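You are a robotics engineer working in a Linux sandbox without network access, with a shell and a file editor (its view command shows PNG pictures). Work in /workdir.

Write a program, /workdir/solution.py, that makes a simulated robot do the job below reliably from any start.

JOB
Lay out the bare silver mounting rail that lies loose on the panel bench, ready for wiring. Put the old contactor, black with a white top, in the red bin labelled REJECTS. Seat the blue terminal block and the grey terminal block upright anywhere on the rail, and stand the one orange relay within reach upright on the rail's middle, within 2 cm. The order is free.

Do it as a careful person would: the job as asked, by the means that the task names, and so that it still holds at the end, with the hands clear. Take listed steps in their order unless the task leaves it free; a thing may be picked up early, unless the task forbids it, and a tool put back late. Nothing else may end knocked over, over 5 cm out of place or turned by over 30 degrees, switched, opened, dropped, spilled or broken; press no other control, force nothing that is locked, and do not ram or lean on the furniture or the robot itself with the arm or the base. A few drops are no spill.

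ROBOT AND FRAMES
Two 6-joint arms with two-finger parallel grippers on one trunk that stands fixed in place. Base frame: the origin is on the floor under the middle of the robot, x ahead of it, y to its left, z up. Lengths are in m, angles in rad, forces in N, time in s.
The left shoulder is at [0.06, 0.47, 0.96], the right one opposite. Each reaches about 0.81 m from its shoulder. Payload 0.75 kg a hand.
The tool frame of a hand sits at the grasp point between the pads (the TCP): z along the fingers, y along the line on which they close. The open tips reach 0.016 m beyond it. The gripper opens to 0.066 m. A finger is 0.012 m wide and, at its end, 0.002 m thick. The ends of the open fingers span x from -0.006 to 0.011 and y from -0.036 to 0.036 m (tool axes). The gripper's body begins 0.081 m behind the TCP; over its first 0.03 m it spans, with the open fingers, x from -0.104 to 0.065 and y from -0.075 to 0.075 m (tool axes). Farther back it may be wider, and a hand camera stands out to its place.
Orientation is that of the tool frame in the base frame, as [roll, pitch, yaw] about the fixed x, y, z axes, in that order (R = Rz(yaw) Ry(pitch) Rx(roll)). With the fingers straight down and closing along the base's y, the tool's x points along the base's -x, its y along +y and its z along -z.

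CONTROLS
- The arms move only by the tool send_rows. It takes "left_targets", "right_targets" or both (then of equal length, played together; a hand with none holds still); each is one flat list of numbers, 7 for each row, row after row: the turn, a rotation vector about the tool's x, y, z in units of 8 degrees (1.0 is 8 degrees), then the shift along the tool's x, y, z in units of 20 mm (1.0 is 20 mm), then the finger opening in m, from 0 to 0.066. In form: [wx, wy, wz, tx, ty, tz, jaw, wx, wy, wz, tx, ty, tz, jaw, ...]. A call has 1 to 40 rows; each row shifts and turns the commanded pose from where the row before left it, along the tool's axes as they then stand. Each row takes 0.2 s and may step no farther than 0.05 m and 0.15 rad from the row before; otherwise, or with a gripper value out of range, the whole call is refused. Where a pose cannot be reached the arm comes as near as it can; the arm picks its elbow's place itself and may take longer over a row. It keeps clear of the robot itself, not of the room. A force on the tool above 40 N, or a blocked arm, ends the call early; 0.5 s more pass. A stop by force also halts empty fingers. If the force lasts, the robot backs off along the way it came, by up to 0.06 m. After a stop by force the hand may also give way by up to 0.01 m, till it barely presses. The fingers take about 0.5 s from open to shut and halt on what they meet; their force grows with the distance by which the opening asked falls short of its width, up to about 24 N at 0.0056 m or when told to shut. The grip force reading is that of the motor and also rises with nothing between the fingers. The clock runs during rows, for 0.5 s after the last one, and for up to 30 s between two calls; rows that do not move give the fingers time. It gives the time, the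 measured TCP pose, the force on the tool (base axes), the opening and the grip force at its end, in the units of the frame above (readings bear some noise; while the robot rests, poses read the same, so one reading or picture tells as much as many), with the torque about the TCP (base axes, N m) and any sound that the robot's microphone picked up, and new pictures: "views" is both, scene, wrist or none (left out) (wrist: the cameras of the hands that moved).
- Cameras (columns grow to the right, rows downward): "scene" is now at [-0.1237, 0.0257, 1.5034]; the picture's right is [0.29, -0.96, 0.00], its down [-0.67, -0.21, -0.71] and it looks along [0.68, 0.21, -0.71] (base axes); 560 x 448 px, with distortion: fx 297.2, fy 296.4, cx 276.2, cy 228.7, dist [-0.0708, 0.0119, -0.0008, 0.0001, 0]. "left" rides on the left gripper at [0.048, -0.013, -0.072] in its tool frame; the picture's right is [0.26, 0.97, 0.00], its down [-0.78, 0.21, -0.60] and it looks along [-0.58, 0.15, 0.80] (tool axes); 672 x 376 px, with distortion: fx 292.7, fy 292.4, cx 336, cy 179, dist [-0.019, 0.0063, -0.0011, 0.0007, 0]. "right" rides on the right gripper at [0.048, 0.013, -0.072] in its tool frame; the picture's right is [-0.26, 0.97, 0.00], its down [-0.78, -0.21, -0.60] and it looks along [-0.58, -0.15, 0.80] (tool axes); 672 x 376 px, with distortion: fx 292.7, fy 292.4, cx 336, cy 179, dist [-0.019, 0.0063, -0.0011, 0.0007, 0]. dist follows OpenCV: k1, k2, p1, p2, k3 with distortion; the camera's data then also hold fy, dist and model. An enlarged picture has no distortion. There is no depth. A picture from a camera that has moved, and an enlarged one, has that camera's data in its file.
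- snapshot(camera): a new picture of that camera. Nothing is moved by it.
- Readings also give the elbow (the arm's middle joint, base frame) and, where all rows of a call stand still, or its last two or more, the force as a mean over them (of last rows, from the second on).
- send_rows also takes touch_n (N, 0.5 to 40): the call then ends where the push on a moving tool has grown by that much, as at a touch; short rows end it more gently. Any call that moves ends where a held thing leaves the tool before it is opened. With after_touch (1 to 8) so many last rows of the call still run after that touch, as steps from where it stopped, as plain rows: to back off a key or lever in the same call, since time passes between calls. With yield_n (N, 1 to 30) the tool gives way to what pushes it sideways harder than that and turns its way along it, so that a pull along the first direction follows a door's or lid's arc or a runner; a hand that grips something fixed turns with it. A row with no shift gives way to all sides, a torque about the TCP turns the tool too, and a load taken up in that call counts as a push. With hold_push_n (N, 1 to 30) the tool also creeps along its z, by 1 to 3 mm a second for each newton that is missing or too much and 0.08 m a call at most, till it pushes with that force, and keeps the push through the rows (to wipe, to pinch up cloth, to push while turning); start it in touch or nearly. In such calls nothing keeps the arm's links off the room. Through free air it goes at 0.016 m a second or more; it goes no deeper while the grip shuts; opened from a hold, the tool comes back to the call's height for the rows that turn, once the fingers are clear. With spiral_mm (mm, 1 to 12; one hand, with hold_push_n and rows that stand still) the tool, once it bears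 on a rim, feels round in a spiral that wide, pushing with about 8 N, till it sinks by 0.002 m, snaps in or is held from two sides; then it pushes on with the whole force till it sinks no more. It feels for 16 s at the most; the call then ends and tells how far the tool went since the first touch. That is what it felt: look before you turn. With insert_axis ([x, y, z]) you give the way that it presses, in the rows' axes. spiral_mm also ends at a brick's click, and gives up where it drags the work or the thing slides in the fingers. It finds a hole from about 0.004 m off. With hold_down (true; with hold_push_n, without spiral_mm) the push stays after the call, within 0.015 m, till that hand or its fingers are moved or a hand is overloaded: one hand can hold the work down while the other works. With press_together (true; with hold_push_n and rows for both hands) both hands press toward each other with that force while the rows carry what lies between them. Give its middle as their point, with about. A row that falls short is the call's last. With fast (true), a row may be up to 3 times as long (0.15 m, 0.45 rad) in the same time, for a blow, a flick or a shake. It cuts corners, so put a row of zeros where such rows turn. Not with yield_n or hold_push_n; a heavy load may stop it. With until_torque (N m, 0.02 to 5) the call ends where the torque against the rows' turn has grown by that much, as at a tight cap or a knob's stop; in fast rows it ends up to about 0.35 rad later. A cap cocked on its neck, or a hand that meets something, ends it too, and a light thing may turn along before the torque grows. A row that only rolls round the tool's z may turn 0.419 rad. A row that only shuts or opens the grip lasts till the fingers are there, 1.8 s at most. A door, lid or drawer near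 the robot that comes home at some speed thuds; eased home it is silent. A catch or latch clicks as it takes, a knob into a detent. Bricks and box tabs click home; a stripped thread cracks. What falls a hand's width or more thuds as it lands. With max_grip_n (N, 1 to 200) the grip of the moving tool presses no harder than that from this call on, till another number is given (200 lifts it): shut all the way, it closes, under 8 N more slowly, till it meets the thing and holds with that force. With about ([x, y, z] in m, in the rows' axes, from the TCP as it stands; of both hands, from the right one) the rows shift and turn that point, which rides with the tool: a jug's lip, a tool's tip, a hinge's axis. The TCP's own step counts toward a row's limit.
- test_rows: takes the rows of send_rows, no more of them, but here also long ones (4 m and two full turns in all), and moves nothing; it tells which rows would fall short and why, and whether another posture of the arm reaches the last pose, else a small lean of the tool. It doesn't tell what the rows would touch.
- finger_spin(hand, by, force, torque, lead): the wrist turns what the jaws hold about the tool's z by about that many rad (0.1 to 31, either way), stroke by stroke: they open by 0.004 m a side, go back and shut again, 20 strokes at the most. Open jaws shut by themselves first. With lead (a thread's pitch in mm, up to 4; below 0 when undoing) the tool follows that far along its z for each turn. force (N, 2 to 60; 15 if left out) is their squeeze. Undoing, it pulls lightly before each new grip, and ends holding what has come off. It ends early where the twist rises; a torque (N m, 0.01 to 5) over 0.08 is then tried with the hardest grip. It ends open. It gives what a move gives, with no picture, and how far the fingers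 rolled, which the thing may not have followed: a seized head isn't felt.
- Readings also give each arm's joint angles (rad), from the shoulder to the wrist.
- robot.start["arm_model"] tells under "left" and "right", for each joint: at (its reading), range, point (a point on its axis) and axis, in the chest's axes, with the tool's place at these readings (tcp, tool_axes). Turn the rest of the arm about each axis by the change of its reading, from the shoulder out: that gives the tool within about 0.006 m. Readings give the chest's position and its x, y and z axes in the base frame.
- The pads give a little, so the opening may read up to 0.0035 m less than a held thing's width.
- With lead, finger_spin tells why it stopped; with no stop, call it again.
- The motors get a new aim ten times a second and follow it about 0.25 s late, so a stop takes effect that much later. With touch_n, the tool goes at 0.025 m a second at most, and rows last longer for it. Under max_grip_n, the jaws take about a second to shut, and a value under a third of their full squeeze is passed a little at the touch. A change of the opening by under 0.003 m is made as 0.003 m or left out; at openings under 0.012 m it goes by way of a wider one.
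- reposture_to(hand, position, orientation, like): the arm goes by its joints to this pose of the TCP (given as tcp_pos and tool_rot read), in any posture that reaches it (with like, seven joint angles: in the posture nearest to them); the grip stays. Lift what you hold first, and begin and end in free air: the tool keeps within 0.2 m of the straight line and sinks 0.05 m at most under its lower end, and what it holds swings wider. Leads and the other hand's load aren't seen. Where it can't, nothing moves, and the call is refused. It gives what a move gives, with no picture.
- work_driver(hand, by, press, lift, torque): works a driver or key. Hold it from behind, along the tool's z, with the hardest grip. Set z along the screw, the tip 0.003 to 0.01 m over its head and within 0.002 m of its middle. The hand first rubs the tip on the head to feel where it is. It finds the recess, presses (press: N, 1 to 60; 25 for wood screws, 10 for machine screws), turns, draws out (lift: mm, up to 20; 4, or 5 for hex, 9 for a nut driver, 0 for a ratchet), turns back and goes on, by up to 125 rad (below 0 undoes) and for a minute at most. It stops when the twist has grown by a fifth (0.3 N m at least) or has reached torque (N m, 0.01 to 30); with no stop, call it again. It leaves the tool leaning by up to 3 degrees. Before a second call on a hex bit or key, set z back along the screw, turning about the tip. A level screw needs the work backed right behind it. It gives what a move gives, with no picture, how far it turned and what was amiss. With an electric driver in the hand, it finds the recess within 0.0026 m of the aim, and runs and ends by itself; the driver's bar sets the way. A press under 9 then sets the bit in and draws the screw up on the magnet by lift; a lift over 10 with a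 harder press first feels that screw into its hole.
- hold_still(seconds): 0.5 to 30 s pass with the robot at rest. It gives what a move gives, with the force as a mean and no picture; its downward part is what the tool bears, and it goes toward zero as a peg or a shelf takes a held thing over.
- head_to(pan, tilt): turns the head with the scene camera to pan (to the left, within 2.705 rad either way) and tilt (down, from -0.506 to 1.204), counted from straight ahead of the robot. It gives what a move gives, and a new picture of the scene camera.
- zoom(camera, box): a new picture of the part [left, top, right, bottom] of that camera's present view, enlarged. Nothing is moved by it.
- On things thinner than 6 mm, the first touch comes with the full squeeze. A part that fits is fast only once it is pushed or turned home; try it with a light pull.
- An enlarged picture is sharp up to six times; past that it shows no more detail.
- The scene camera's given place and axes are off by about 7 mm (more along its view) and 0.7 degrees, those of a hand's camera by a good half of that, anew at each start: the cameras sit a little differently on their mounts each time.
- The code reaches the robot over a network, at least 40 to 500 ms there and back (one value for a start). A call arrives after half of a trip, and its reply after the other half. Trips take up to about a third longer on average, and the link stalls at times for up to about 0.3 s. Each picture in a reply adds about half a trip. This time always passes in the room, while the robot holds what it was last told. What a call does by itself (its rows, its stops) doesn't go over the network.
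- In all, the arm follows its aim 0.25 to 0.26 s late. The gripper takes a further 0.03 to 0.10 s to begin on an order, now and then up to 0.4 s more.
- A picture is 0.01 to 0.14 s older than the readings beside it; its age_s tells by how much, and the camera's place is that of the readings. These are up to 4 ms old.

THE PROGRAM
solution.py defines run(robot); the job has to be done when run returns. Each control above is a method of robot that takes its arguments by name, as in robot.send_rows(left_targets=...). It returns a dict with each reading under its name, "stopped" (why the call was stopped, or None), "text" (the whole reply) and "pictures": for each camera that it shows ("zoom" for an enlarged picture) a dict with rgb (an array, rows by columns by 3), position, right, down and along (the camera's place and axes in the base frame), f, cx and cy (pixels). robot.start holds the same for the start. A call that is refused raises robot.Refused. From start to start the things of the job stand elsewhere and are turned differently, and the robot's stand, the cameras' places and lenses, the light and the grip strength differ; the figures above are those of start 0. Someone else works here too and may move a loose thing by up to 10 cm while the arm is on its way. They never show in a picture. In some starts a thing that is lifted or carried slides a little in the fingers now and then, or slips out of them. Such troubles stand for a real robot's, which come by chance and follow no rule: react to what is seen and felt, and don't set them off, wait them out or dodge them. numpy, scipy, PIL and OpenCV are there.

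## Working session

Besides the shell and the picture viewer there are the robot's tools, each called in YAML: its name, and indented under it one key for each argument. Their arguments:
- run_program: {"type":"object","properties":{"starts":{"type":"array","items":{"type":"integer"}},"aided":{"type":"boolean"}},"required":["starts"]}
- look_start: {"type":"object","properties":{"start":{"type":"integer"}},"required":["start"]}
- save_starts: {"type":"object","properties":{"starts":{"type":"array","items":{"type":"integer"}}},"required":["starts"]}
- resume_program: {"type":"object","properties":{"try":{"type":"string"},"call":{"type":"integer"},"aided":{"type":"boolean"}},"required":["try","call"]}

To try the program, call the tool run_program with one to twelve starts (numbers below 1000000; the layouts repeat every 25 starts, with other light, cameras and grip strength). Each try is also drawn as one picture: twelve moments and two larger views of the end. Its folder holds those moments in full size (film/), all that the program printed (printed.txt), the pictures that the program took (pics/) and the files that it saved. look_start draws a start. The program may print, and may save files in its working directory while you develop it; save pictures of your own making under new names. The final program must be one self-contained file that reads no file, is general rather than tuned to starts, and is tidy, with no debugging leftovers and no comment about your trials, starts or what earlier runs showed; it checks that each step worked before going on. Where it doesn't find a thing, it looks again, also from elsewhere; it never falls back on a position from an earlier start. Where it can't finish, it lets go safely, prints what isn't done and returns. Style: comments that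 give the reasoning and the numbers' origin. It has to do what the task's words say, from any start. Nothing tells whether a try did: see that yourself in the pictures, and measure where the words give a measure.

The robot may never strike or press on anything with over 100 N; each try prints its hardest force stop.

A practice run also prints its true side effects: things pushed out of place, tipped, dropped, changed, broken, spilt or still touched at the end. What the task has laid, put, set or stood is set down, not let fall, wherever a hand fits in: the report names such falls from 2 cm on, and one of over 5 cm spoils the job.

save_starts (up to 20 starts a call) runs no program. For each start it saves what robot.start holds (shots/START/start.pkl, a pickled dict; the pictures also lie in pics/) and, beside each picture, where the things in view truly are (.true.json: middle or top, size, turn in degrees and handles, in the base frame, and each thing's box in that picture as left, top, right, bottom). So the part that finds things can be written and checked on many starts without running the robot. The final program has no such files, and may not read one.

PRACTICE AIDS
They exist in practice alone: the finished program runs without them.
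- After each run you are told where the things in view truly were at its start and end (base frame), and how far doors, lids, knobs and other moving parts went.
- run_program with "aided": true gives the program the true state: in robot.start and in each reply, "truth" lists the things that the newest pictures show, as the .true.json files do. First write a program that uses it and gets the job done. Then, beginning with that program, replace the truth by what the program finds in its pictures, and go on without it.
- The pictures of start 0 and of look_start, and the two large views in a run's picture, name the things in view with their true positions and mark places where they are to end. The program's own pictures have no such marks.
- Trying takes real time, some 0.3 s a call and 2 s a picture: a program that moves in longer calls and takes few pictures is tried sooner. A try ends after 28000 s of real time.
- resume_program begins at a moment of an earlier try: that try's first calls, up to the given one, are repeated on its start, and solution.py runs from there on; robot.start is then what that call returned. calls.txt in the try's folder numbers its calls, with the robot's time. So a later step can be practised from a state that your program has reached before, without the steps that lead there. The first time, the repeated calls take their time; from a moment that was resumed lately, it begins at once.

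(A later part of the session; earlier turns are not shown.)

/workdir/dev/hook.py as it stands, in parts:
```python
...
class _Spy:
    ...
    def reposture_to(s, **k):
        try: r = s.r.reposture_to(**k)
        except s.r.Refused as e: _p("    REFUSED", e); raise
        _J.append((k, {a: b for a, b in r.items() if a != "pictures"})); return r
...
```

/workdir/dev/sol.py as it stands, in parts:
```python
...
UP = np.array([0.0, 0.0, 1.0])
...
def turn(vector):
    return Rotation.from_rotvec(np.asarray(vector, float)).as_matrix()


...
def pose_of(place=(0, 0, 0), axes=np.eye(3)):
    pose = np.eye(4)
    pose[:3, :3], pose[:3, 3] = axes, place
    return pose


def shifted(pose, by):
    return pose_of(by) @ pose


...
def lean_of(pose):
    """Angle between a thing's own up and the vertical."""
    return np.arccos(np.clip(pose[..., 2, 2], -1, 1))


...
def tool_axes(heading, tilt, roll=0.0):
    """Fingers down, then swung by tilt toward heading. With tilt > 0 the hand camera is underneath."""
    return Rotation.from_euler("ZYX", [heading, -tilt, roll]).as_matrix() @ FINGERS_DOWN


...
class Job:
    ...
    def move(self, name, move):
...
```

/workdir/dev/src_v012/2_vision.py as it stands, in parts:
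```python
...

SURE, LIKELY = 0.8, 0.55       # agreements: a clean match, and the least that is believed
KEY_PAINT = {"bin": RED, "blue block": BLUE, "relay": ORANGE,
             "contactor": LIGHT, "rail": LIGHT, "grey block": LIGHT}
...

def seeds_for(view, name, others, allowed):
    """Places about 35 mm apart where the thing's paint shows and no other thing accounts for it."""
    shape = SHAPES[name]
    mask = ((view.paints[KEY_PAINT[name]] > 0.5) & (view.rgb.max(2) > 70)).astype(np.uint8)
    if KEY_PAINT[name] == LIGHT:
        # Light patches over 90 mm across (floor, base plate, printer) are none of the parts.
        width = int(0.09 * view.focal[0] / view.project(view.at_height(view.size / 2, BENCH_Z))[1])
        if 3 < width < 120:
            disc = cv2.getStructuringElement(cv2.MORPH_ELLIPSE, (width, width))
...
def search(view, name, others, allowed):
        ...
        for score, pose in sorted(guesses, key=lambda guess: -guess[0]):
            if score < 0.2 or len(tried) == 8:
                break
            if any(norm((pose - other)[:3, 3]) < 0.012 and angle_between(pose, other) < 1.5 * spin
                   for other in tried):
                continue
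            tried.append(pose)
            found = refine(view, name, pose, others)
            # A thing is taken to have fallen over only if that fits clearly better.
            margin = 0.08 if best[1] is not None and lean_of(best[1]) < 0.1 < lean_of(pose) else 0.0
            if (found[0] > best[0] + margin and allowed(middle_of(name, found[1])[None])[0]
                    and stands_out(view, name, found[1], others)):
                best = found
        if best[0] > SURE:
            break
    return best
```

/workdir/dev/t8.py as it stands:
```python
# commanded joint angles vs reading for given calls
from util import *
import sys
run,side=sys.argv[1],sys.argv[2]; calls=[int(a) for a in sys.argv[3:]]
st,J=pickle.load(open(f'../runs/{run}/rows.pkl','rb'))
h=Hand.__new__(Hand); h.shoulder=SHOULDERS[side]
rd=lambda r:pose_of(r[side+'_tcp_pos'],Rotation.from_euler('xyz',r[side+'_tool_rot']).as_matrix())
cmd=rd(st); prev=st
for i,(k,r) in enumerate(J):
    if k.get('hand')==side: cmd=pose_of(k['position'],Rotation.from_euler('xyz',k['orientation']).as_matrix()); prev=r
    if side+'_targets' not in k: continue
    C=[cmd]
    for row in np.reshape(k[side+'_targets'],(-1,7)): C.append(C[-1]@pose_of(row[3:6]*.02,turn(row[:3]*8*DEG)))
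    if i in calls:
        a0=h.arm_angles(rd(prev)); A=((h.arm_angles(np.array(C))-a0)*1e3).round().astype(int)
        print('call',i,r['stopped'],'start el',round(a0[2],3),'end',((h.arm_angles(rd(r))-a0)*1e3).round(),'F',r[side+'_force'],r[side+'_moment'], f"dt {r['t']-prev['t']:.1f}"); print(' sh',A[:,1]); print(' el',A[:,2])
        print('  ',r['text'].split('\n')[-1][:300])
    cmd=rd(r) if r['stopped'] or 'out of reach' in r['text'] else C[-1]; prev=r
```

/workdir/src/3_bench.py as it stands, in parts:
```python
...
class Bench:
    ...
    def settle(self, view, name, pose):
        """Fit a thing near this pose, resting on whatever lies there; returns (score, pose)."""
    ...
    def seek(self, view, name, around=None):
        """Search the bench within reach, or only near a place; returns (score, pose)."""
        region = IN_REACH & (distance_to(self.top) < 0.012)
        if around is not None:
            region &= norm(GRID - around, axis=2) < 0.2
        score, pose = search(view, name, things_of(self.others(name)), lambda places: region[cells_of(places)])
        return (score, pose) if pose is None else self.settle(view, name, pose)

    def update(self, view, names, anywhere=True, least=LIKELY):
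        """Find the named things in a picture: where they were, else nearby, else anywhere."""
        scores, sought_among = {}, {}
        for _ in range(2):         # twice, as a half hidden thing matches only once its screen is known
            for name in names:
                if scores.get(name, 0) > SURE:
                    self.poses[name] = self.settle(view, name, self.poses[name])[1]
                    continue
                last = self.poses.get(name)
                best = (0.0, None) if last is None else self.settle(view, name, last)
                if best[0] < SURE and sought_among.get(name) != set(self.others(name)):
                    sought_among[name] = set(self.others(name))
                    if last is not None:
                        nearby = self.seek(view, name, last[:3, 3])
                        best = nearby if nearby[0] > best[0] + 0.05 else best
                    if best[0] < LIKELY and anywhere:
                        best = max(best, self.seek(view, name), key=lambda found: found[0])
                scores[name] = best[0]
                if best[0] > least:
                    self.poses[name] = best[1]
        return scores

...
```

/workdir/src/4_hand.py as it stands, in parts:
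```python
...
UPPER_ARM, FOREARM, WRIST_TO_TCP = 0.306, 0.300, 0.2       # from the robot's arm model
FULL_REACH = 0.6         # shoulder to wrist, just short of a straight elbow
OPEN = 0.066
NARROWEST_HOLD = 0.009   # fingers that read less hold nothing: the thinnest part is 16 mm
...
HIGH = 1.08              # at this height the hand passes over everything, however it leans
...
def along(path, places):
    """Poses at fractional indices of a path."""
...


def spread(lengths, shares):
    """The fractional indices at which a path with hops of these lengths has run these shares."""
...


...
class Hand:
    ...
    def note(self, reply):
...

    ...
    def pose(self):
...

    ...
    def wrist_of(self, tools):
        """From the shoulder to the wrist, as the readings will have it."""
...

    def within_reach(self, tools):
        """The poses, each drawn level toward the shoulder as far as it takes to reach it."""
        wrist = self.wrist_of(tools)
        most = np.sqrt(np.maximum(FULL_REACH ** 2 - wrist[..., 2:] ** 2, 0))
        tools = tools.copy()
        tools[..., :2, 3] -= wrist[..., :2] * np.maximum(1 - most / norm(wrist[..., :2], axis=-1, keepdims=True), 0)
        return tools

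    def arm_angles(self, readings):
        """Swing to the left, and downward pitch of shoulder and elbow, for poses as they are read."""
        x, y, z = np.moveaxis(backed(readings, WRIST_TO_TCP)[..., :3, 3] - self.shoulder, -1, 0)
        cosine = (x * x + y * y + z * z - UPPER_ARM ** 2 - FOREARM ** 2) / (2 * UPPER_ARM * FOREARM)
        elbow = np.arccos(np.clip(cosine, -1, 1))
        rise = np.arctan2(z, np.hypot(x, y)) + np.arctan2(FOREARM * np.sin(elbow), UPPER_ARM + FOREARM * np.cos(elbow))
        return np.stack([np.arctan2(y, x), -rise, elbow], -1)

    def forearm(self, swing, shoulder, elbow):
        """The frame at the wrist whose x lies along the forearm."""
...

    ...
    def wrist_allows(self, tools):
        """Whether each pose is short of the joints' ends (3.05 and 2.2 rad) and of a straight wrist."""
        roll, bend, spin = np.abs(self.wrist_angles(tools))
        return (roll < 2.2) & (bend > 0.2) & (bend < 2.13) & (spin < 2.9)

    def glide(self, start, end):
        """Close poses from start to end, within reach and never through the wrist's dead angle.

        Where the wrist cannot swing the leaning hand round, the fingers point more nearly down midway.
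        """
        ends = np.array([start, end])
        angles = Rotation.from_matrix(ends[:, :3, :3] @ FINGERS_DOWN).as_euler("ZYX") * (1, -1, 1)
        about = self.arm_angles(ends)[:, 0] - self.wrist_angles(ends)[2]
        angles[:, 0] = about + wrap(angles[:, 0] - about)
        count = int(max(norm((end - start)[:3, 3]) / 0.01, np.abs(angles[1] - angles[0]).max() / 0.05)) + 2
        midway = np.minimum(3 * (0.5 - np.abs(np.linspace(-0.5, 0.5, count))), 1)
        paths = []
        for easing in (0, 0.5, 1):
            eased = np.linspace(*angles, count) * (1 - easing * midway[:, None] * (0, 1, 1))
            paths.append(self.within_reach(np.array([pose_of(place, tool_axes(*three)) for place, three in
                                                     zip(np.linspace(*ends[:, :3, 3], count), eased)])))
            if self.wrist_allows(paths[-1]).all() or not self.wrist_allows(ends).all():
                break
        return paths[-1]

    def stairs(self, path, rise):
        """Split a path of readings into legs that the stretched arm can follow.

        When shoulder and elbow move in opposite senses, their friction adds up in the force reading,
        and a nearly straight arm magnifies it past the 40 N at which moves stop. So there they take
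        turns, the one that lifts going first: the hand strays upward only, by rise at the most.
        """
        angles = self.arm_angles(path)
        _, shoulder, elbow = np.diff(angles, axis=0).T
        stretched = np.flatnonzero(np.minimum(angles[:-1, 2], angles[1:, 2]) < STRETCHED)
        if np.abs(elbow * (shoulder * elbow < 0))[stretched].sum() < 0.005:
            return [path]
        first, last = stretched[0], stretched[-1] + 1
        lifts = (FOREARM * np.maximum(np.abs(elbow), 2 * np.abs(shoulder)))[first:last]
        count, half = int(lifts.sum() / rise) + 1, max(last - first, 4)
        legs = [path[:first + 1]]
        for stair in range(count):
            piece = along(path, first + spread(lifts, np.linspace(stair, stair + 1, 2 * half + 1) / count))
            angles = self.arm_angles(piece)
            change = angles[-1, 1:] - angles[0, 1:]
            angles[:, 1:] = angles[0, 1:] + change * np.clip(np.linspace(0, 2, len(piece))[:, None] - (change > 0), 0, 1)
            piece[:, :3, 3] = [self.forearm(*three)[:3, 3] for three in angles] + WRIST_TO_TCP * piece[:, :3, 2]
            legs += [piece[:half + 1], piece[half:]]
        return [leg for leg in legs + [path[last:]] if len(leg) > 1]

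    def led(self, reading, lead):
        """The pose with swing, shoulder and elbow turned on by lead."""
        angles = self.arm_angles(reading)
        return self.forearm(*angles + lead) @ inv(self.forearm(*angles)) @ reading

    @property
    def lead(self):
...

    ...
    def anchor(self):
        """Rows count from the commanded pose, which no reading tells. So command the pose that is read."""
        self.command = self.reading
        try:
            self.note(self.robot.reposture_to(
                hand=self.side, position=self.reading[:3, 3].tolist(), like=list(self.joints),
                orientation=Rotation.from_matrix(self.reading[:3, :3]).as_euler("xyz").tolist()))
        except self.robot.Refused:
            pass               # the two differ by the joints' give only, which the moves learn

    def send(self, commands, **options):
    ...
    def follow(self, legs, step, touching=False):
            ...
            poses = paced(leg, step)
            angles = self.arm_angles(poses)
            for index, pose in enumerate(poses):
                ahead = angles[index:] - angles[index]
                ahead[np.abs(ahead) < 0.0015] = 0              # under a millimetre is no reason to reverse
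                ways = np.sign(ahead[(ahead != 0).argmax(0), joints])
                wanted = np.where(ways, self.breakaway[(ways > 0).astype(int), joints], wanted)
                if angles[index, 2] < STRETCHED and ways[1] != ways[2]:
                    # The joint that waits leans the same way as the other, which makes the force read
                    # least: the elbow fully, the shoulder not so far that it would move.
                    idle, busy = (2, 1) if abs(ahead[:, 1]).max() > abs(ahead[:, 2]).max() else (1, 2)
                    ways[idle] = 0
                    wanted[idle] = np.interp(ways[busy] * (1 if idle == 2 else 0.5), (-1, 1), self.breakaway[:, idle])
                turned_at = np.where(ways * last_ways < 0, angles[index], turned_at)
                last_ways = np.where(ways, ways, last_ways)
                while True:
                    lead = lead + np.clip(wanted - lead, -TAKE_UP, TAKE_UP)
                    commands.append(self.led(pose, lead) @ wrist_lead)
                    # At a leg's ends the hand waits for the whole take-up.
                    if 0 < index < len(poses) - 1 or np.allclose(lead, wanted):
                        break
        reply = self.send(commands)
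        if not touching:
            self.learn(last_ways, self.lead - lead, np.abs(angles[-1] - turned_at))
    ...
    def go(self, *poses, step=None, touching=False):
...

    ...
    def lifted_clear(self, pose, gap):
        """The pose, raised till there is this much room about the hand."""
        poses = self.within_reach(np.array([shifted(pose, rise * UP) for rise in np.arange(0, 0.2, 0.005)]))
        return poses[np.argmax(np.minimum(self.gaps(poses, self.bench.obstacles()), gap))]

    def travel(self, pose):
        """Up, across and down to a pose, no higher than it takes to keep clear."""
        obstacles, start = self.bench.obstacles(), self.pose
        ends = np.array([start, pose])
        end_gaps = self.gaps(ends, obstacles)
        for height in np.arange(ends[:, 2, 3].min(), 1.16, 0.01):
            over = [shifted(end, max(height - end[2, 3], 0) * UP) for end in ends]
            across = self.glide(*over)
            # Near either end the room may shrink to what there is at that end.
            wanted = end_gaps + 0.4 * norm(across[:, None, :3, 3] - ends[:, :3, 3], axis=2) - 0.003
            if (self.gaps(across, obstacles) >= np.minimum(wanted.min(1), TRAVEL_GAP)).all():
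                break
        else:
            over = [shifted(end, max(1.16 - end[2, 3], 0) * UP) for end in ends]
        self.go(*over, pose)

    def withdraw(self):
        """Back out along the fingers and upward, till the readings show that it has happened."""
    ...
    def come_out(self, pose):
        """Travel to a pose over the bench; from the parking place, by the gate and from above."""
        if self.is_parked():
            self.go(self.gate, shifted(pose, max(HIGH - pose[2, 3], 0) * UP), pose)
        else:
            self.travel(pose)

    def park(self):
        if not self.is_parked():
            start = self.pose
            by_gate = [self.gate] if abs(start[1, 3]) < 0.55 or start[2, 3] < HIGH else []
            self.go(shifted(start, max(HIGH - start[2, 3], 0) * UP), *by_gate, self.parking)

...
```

```bash
cd /workdir/dev; python3 t8.py 015_start115 left 79 80 88 | cut -c1-260 | grep -v "^   "; grep -n "" ../runs/015_start115/dev.txt | sed -n '/MOVE contactor left/,/MOVE relay/p' | cut -c1-150 | sed 's/ (the readings.*//' | head -44
```

```text
call 79 None start el 0.526 end [   9.  100. -262.] F [0.0, -3.0, -3.4] [0.18, 0.0, 0.13] dt 8.8
 sh [-45 -45 -45 -45 -31 -17 -12  -4  10  25  32  18   4  -1  -1  -1  -1  -1  13  27  32  40  54  69  77  63  49  43  43  43  43  57  71  77  78  79  81  82  82  68  54]
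 el [ -36  -67  -98 -114 -106  -98  -94  -94  -94  -94  -94 -102 -110 -114 -130 -161 -192 -208 -200 -192 -188 -188 -188 -188 -188 -196 -204 -208 -223 -253 -268 -260 -252
 -248 -248 -248 -248 -248 -248 -256 -264]
call 80 stopped in row 38 (left hand): the force on the tool passed its limit at 40 N (the readings are from after the stop); the commanded pose is now the measured one start el 0.264 end [ 420. -104.  108.] F [-25.2, 19.5, -14.4] [0.0, -0.29, 0.03] dt 8.2
 sh [ -45  -59  -62  -66  -74  -86  -98 -106 -109 -109 -109 -109 -109 -109 -109 -109 -109 -114 -121 -133 -144 -150 -154 -140 -126 -120 -120 -120 -120 -120 -120 -120 -120
 -133 -143 -152 -160 -165 -170 -174 -176]
 el [ -2  -6  -6  -7  -8 -10 -12 -13 -14 -14 -14 -14 -14 -14 -14 -14 -14 -14 -14 -14 -14 -14 -14  -6   2   6   7   9  12  15  17  18  20  43  63  79  92 103 112 119 123]
call 88 stopped in row 29 (left hand): the force on the tool passed its limit at 40 N (the readings are from after the stop); the commanded pose is now the measured one start el 0.254 end [356. -61. 103.] F [-23.8, 19.0, -16.0] [-0.03, -0.32, 0.02] dt 6.5
 sh [ -63  -63  -63  -67  -76  -89 -101 -109 -113  -99  -85  -83  -83  -83  -83  -83  -83  -83  -83  -83  -83  -83  -83  -92 -103 -112 -120 -126 -131 -135 -137 -153 -159
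 -159 -158 -156 -153 -149 -143 -137 -129]
 el [ -5  -5  -5  -5  -5  -5  -5  -5  -5   3  11  19  20  21  23  24  26  27  27  28  28  28  28  45  65  81  95 107 116 123 128 123 116 108 106 102  96  89  79  67  53]
43:MOVE contactor left cost 30.3 w41 gc1 skew 0 tilt -53 reach 0.549 -> bin [789.3 387. ]
44:    go 870mm miss [ -0.7   1.5 -10.2] 1.2deg d515 legs 19 F7 t=376 lead [ 9 -5 -2] sh [-40  -5] 
45:  look14 contactor far  dp [11.9  4.4 -5.8] dr [-1.4  3.1  2.1] rela0.98/44 rail0.98/70 cont0.94/182 fing1.00/115
46:    go 37mm miss [-4.  -3.9 -0.2] 0.4deg d518 legs 2 F18 t=380 lead [  6  -9 -15] sh [-40  -9] 
47:  look15 contactor   dp [0.6 0.4 0.4] dr [ 0.1 -0.   0. ] rela0.98/42 rail1.00/32 cont0.91/217 fing0.99/115
48:    go 16mm miss [-0.9 -0.3 -0.5] 0.5deg d525 legs 5 F5 t=387 lead [  9  -6 -12] sh [-40  -6] 
49:  look16 contactor   dp [ 0.3  0.2 -0.7] dr [-0.1  0.1 -0. ] rela0.96/47 cont0.87/247 fing0.98/115
50:    go 30mm miss [-1.9  1.5 -6.7] 1.3deg d543 legs 12 F9 t=405 lead [  9 -11  -4] sh [-40 -11] 
51:    go 7mm miss [ 1.5 -2.7  7.1] 1.1deg d548 legs 2 F13 t=408 lead [ 11 -33 -12] sh [-40 -11] 
52:    go 8mm miss [ 0.8  0.2 -1.9] 0.1deg d544 legs 2 F11 t=411 lead [  9 -22  -2] sh [-43 -11] 
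53:  look17 contactor   dp [-0.6  0.  -0.6] dr [ 0.3 -0.4 -0.1] rela0.94/66 cont0.78/275 fing1.00/108
54:  fingers 0 -> 41.6
55:    go 27mm miss [ 1.5 -0.6 -4.5] 0.6deg d543 legs 6 F18 t=421 lead [  8 -52   0] sh [-76 -31] 
56: SET cost 27.8 bin [804.  400.6]
57:    ANCHOR [-0.1 -1.  -6.9] stopped in row 38 (left hand): the force on the tool passed its limit at 40 N
58: TROUBLE(set) the left arm was stopped
59:    go 267mm miss [3.7 4.9 3.2] 0.8deg d572 legs 16 F13 t=478 lead [  1 -37   4] sh [-70 -31] 
60: SET cost 27.8 bin [804.  400.5]
61:    ANCHOR [ 0.3 -0.8 -7. ] stopped in row 29 (left hand): the force on the tool passed its limit at 40 N
62: TROUBLE(set) the left arm was stopped
63:    go 280mm miss [-2.   1.6 -5.7] 1.1deg d571 legs 14 F22 t=532 lead [  3 -40  -8] sh [-69 -31] 
64: SET cost 43.9 None [532. 188.]
65:    go 272mm miss [-0.4  0.3 12.3] 1.3deg d482 legs 13 F5 t=558 lead [ 1 -7 -4] sh [-69  -7] 
66:  look18 None far  dp [-1.  -3.5  0.2] dr [-0.  -1.4  0.8] blue0.80/55 grey0.97/50 fing0.94/59 held0.91/246 dgrip [-2.4 -0.1  2.3] [-0.1  0.4  0.2]
67:    go 60mm miss [-0.   0.1 -0.7] 0.2deg d484 legs 3 F4 t=563 lead [ 2 -7 -8] sh [-69  -7] 
68:  look19 None   dp [ 1.1  0.3 -1.9] dr [0.3 0.2 0.2] blue1.00/43 grey0.92/76 fing0.93/59 held0.87/246 dgrip [-0.1 -0.1  0. ] [ 0. -0.  0.] low 21.1
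69:    go 9mm miss [ 0.7  1.2 -1.1] 0.4deg d481 legs 1 F2 t=567 lead [ -2 -10  -6] sh [-69 -10] 
70:  look20 None   dp [ 0.7 -0.1 -0.8] dr [ 0.1  0.2 -0. ] blue1.00/41 grey0.94/87 fing0.93/59 held0.86/246 dgrip [ 0.1 -0.   0. ] [0.  0.1 0. ] low 9
71:    go 13mm miss [ 0.7 -0.7  4.4] 0.6deg d477 legs 1 F6 t=571 lead [ 0 -6  0] sh [-69 -10] 
72:  look21 None   dp [0.6 0.6 0.1] dr [0.  0.1 0. ] blue1.00/39 grey0.92/87 fing0.93/59 held0.84/246 dgrip [ 0.  -0.  -0.1] [ 0.  -0.1  0. ] low 1.4 
73:    go 8mm miss [ 1.9 -1.1  7.4] 0.8deg d476 legs 1 F10 t=574 lead [ 1 -2  2] sh [-69 -10] 
74:  look22 None   dp [ 0.6 -0.4 -0.1] dr [-0.1  0.1 -0.4] blue1.00/40 grey0.92/87 fing0.93/59 held0.85/242 dgrip [-0.4  0.  -0.4] [-0.  -0.5  0. ] lo
75:  fingers 66 -> 65.6
76:    go 51mm miss [-0.4 -1.   1.4] 0.4deg d477 legs 1 F9 t=581 lead [  0 -46 -14] sh [-46  10] 
77:    go 678mm miss [ 1.4  0.9 -2.8] 0.5deg d504 legs 18 F18 t=615 lead [  4   5 -17] sh [-46   5] 
78:survey23 bin 1.00 815,389,0 y133 l0 | blue 1.00 449,148,-0 y115 l0 | rela 0.97 560,-141,-0 y36 l0 | rail 1.00 460,18,0 y155 l0 | grey 1.00 654,118,
79:MOVE contactor left cost 28.1 w41 gc1 skew 0 tilt -53 reach 0.464 -> bin [789.3 387. ]
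80:    go 666mm miss [-0.4  0.3 -4.4] 0.9deg d466 legs 16 F7 t=647 lead [ 0 -5  6] sh [-46  -5] 
81:  look24 contactor far  dp [ 0.1  2.3 -2.4] dr [-0.8 -0.1 -0.3] blue1.00/60 rail0.85/20 grey0.95/55 cont0.95/171 fing1.00/115
82:    go 45mm miss [-0.   0.6 -0.2] 0.2deg d461 legs 2 F6 t=651 lead [ 4 -3  0] sh [-46  -3] 
83:  look25 contactor   dp [0.8 0.  0. ] dr [0.4 0.  0. ] blue0.90/77 grey0.91/67 cont0.90/226 fing1.00/115
84:    go 14mm miss [-0.2 -0.5  0.7] 0.2deg d464 legs 1 F17 t=654 lead [  6  -4 -15] sh [-46  -4] 
85:  look26 contactor   dp [ 0.8 -0.3 -0.2] dr [-0.2  0.1  0. ] blue0.86/58 grey0.88/73 cont0.85/244 fing1.00/115
86:    go 30mm miss [0.7 0.4 0.1] 0.1deg d468 legs 1 F16 t=658 lead [  4  -5 -13] sh [-46  -5] 
```

```bash
cd /workdir; python3 - <<'E'
def sub(p,*pairs):
    s=open(p).read()
    for a,b in pairs:
        assert s.count(a)==1,(p,a,s.count(a)); s=s.replace(a,b)
    open(p,'w').write(s)
sub('src/2_vision.py',
('''SURE, LIKELY = 0.8, 0.55       # agreements: a clean match, and the least that is believed
''','''# Agreements: one that no other pose would beat, a good match, and the least that is believed.
CLEAN, SURE, LIKELY = 0.93, 0.8, 0.55
'''),
('''def seeds_for(''','''def merit(found):
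    """Of a (score, pose). A thing is taken to have fallen over only if that fits clearly better."""
    return -1 if found[1] is None else found[0] - 0.08 * (lean_of(found[1]) > 0.5)


def seeds_for('''),
('''            # A thing is taken to have fallen over only if that fits clearly better.
            margin = 0.08 if best[1] is not None and lean_of(best[1]) < 0.1 < lean_of(pose) else 0.0
            if (found[0] > best[0] + margin and allowed''','''            if (merit(found) > merit(best) and allowed'''),
('''        if best[0] > SURE:
            break
    return best''','''        if best[0] > CLEAN:
            break
    return best'''))
sub('src/3_bench.py',
('''                if scores.get(name, 0) > SURE:
                    self.poses[name] = self.settle(view, name, self.poses[name])[1]
                    continue
''',''),
('''if best[0] < SURE and sought_among''','''if best[0] < CLEAN and sought_among'''),
('''nearby if nearby[0] > best[0] + 0.05 else best''','''nearby if merit(nearby) > merit(best) + 0.03 else best'''),
('''max(best, self.seek(view, name), key=lambda found: found[0])''','''max(best, self.seek(view, name), key=merit)'''))
sub('src/4_hand.py',
('''FULL_REACH = 0.6         # shoulder to wrist, just short of a straight elbow
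''','''FULL_REACH = 0.597       # shoulder to wrist, just short of a straight elbow
EASY_REACH = 0.57        # not exceeded on the way; beyond it the force reading grows fast (see stairs)
MOST_BEND = 2.1          # of the wrist, whose end is at 2.2
'''),
('''    def within_reach(self, tools):
''','''    def within_reach(self, tools, reach=FULL_REACH):
'''),
('''np.sqrt(np.maximum(FULL_REACH ** 2 - wrist[..., 2:] ** 2, 0))''','''np.sqrt(np.maximum(np.minimum(reach, FULL_REACH) ** 2 - wrist[..., 2] ** 2, 0))[..., None]'''),
('''    def arm_angles(self, readings):''','''    def raised(self, pose, height):
        """The pose at least this high. An arm that is stretched already swings up and stretches no more."""
        return self.within_reach(shifted(pose, max(height - pose[2, 3], 0) * UP),
                                 max(norm(self.wrist_of(pose)), EASY_REACH))

    def arm_angles(self, readings):'''),
('''(bend < 2.13)''','''(bend < MOST_BEND)'''),
('''        paths = []
''','''        reach = np.maximum(np.linspace(*norm(self.wrist_of(ends), axis=1), count), EASY_REACH)
'''),
('''            paths.append(self.within_reach(np.array([pose_of(place, tool_axes(*three)) for place, three in
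                                                     zip(np.linspace(*ends[:, :3, 3], count), eased)])))
            if self.wrist_allows(paths[-1]).all() or not self.wrist_allows(ends).all():
                break
        return paths[-1]''','''            path = self.within_reach(np.array([pose_of(place, tool_axes(*three)) for place, three in
                                               zip(np.linspace(*ends[:, :3, 3], count), eased)]), reach)
            if self.wrist_allows(path).all() or not self.wrist_allows(ends).all():
                break
        return path'''),
('''        count, half = int(lifts.sum() / rise) + 1, max(last - first, 4)
        legs = [path[:first + 1]]
        for stair in range(count):
            piece = along(path, first + spread(lifts, np.linspace(stair, stair + 1, 2 * half + 1) / count))
''','''        landings = first + spread(lifts, np.linspace(0, 1, int(lifts.sum() / rise) + 2))
        legs, half = [path[:first + 1]], max(last - first, 4)
        for stair in zip(landings, landings[1:]):
            piece = along(path, np.linspace(*stair, 2 * half + 1))
'''),
('''        """The pose with swing, shoulder and elbow turned on by lead."""
        angles = self.arm_angles(reading)
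        return self.forearm(*angles + lead) @ inv(self.forearm(*angles)) @ reading
''','''        """The pose with swing, shoulder and elbow turned on by lead, and the wrist kept off its end."""
        angles = self.arm_angles(reading)
        hand = inv(self.forearm(*angles)) @ reading
        excess = max(np.arccos(np.clip(hand[0, 2], -1, 1)) - MOST_BEND, 0)
        eased = pose_of(axes=turn(excess / np.sin(MOST_BEND + excess) * np.cross(hand[:3, 2], (1, 0, 0))))
        return self.forearm(*angles + lead) @ eased @ hand
'''),
('''So command the pose that is read."""
        self.command = self.reading
        try:
            self.note(self.robot.reposture_to(
                hand=self.side, position=self.reading[:3, 3].tolist(), like=list(self.joints),
                orientation=Rotation.from_matrix(self.reading[:3, :3]).as_euler("xyz").tolist()))
        except self.robot.Refused:
            pass               # the two differ by the joints' give only, which the moves learn
''','''So command one that holds the arm still."""
        self.command = self.led(self.reading, self.breakaway.mean(0))
        try:
            self.note(self.robot.reposture_to(
                hand=self.side, position=self.command[:3, 3].tolist(), like=list(self.joints),
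                orientation=Rotation.from_matrix(self.command[:3, :3]).as_euler("xyz").tolist()))
        except self.robot.Refused:
            self.command = self.reading        # off by the joints' give at most, which the moves learn
'''),
('''                    # The joint that waits leans the same way as the other, which makes the force read
                    # least: the elbow fully, the shoulder not so far that it would move.
                    idle, busy = (2, 1) if abs(ahead[:, 1]).max() > abs(ahead[:, 2]).max() else (1, 2)
                    ways[idle] = 0
                    wanted[idle] = np.interp(ways[busy] * (1 if idle == 2 else 0.5), (-1, 1), self.breakaway[:, idle])
''','''                    # The joint that waits leans the same way as the other, which makes the force read
                    # least. The shoulder stays within its band. Beside a lifting shoulder, which bears
                    # most, the elbow is led past its band's unsure edge, by 3 mm at the hand.
                    idle, busy = (2, 1) if abs(ahead[:, 1]).max() > abs(ahead[:, 2]).max() else (1, 2)
                    ways[idle] = 0
                    wanted[idle] = np.interp(ways[busy] * idle / 2, (-1, 1), self.breakaway[:, idle])
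                    wanted[2] -= 0.01 * (ways[1] < 0)
'''),
('''        for height in np.arange(ends[:, 2, 3].min(), 1.16, 0.01):
            over = [shifted(end, max(height - end[2, 3], 0) * UP) for end in ends]
''','''        for height in np.linspace(min(ends[:, 2, 3].min(), HIGH), HIGH + 0.05, 25):
            over = [self.raised(end, height) for end in ends]
'''),
('''                break
        else:
            over = [shifted(end, max(1.16 - end[2, 3], 0) * UP) for end in ends]
''','''                break
'''),
('''shifted(pose, max(HIGH - pose[2, 3], 0) * UP), pose)''','''self.raised(pose, HIGH), pose)'''),
('''self.go(shifted(start, max(HIGH - start[2, 3], 0) * UP), *by_gate''','''self.go(self.raised(start, HIGH), *by_gate'''),
('''        poses = self.within_reach(np.array([shifted(pose, rise * UP) for rise in np.arange(0, 0.2, 0.005)]))
''','''        poses = np.array([self.raised(pose, pose[2, 3] + rise) for rise in np.arange(0, 0.2, 0.005)])
'''))
E
cat dev/t_plan.py
```

```text
from util import *
import json
extra={0:(0.651,0.287,102),1:(0.724,0.213,67),2:(0.704,0.15,134),6:(0.715,0.334,165)}
P0,top,cl=pickle.load(open('map_25.pkl','rb'))
for s in [int(a) for a in sys.argv[1:]] or range(25):
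    th={}
    for c in ['scene','left','right']:
        for t in json.load(open(f'../shots/{s}/pics/000_{c}.true.json'))['things']: th[(t['name'],tuple(t.get('centre',t.get('top',()))))]=t
    tp=truth_poses(th.values())
    if 'bin' not in tp:
        x,y,a=extra.get(s,(0.68,0.25,17*s)); tp['bin']=pose_of((x,y,BENCH_Z),turn((0,0,a*DEG)))
    class R: start=pickle.load(open(f'../shots/{s}/start.pkl','rb'))
    b=Bench(R); b.poses=tp; b.top=top if s!=12 else pickle.load(open('map_37.pkl','rb'))[1]
    hands=[Hand(R,k,b) for k in SHOULDERS]; o='';t0=time.time()
    for n in('contactor','grey block','relay','blue block'):
        o+=' | '+n[:3]
        for k in range(3):
            m=Planner(n,b.poses[n],b,hands).from_bench()
            if m.hand is None: o+=' NONE';break
            T=tool_at(b.poses[n],m.grasp)
            o+=f' {m.hand.side[0]}{m.cost:.0f}/w{m.grasp.width*1e3:.0f}g{m.grasp.cost:.0f}s{m.grasp.skew/DEG:.0f}/{np.degrees(np.arcsin(T[2,0]))*-1:.0f}'
            b.poses[n]=m.goal
            if b.is_done(n): break
    print(s,o,f'{time.time()-t0:.0f}s',flush=True)
```

```bash
cd /workdir && ls && ls src dev && wc -l src/*.py && cat dev/build.sh
```

```text
dev
pics
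runs
shots
solution.py
src
start0
dev:
D.pkl
a.png
b.png
build.sh
collect1.py
collect2.py
dims.py
err.py
fing.py
fric.py
hook.py
lst.py
m0.png
m1.png
m2.png
map_25.pkl
map_26.pkl
map_27.pkl
map_28.pkl
map_29.pkl
map_30.pkl
map_31.pkl
map_33.pkl
map_34.pkl
map_35.pkl
map_36.pkl
map_37.pkl
mont.py
o1.txt
o2.txt
rep.py
sol.py
src_v012
t1.py
t10.py
t11.py
t12.py
t13.py
t2.py
t3.py
t4.py
t5.py
t6.py
t7.py
t8.py
t9.npy
t9.py
t_det.py
t_plan.py
util.py
v0.py
x1.py

src:
1_shapes.py
2_vision.py
3_bench.py
4_hand.py
5_plan.py
6_job.py
  217 src/1_shapes.py
  388 src/2_vision.py
  207 src/3_bench.py
  487 src/4_hand.py
  202 src/5_plan.py
  212 src/6_job.py
 1713 total
#!/bin/bash
# build.sh [final]
cd /workdir; cat src/[0-9]_*.py > dev/sol.py
if [ "$1" = final ]; then cp dev/sol.py solution.py; else cat dev/sol.py dev/hook.py $1 > solution.py; fi
python3 -m py_compile solution.py; rm -rf __pycache__
```

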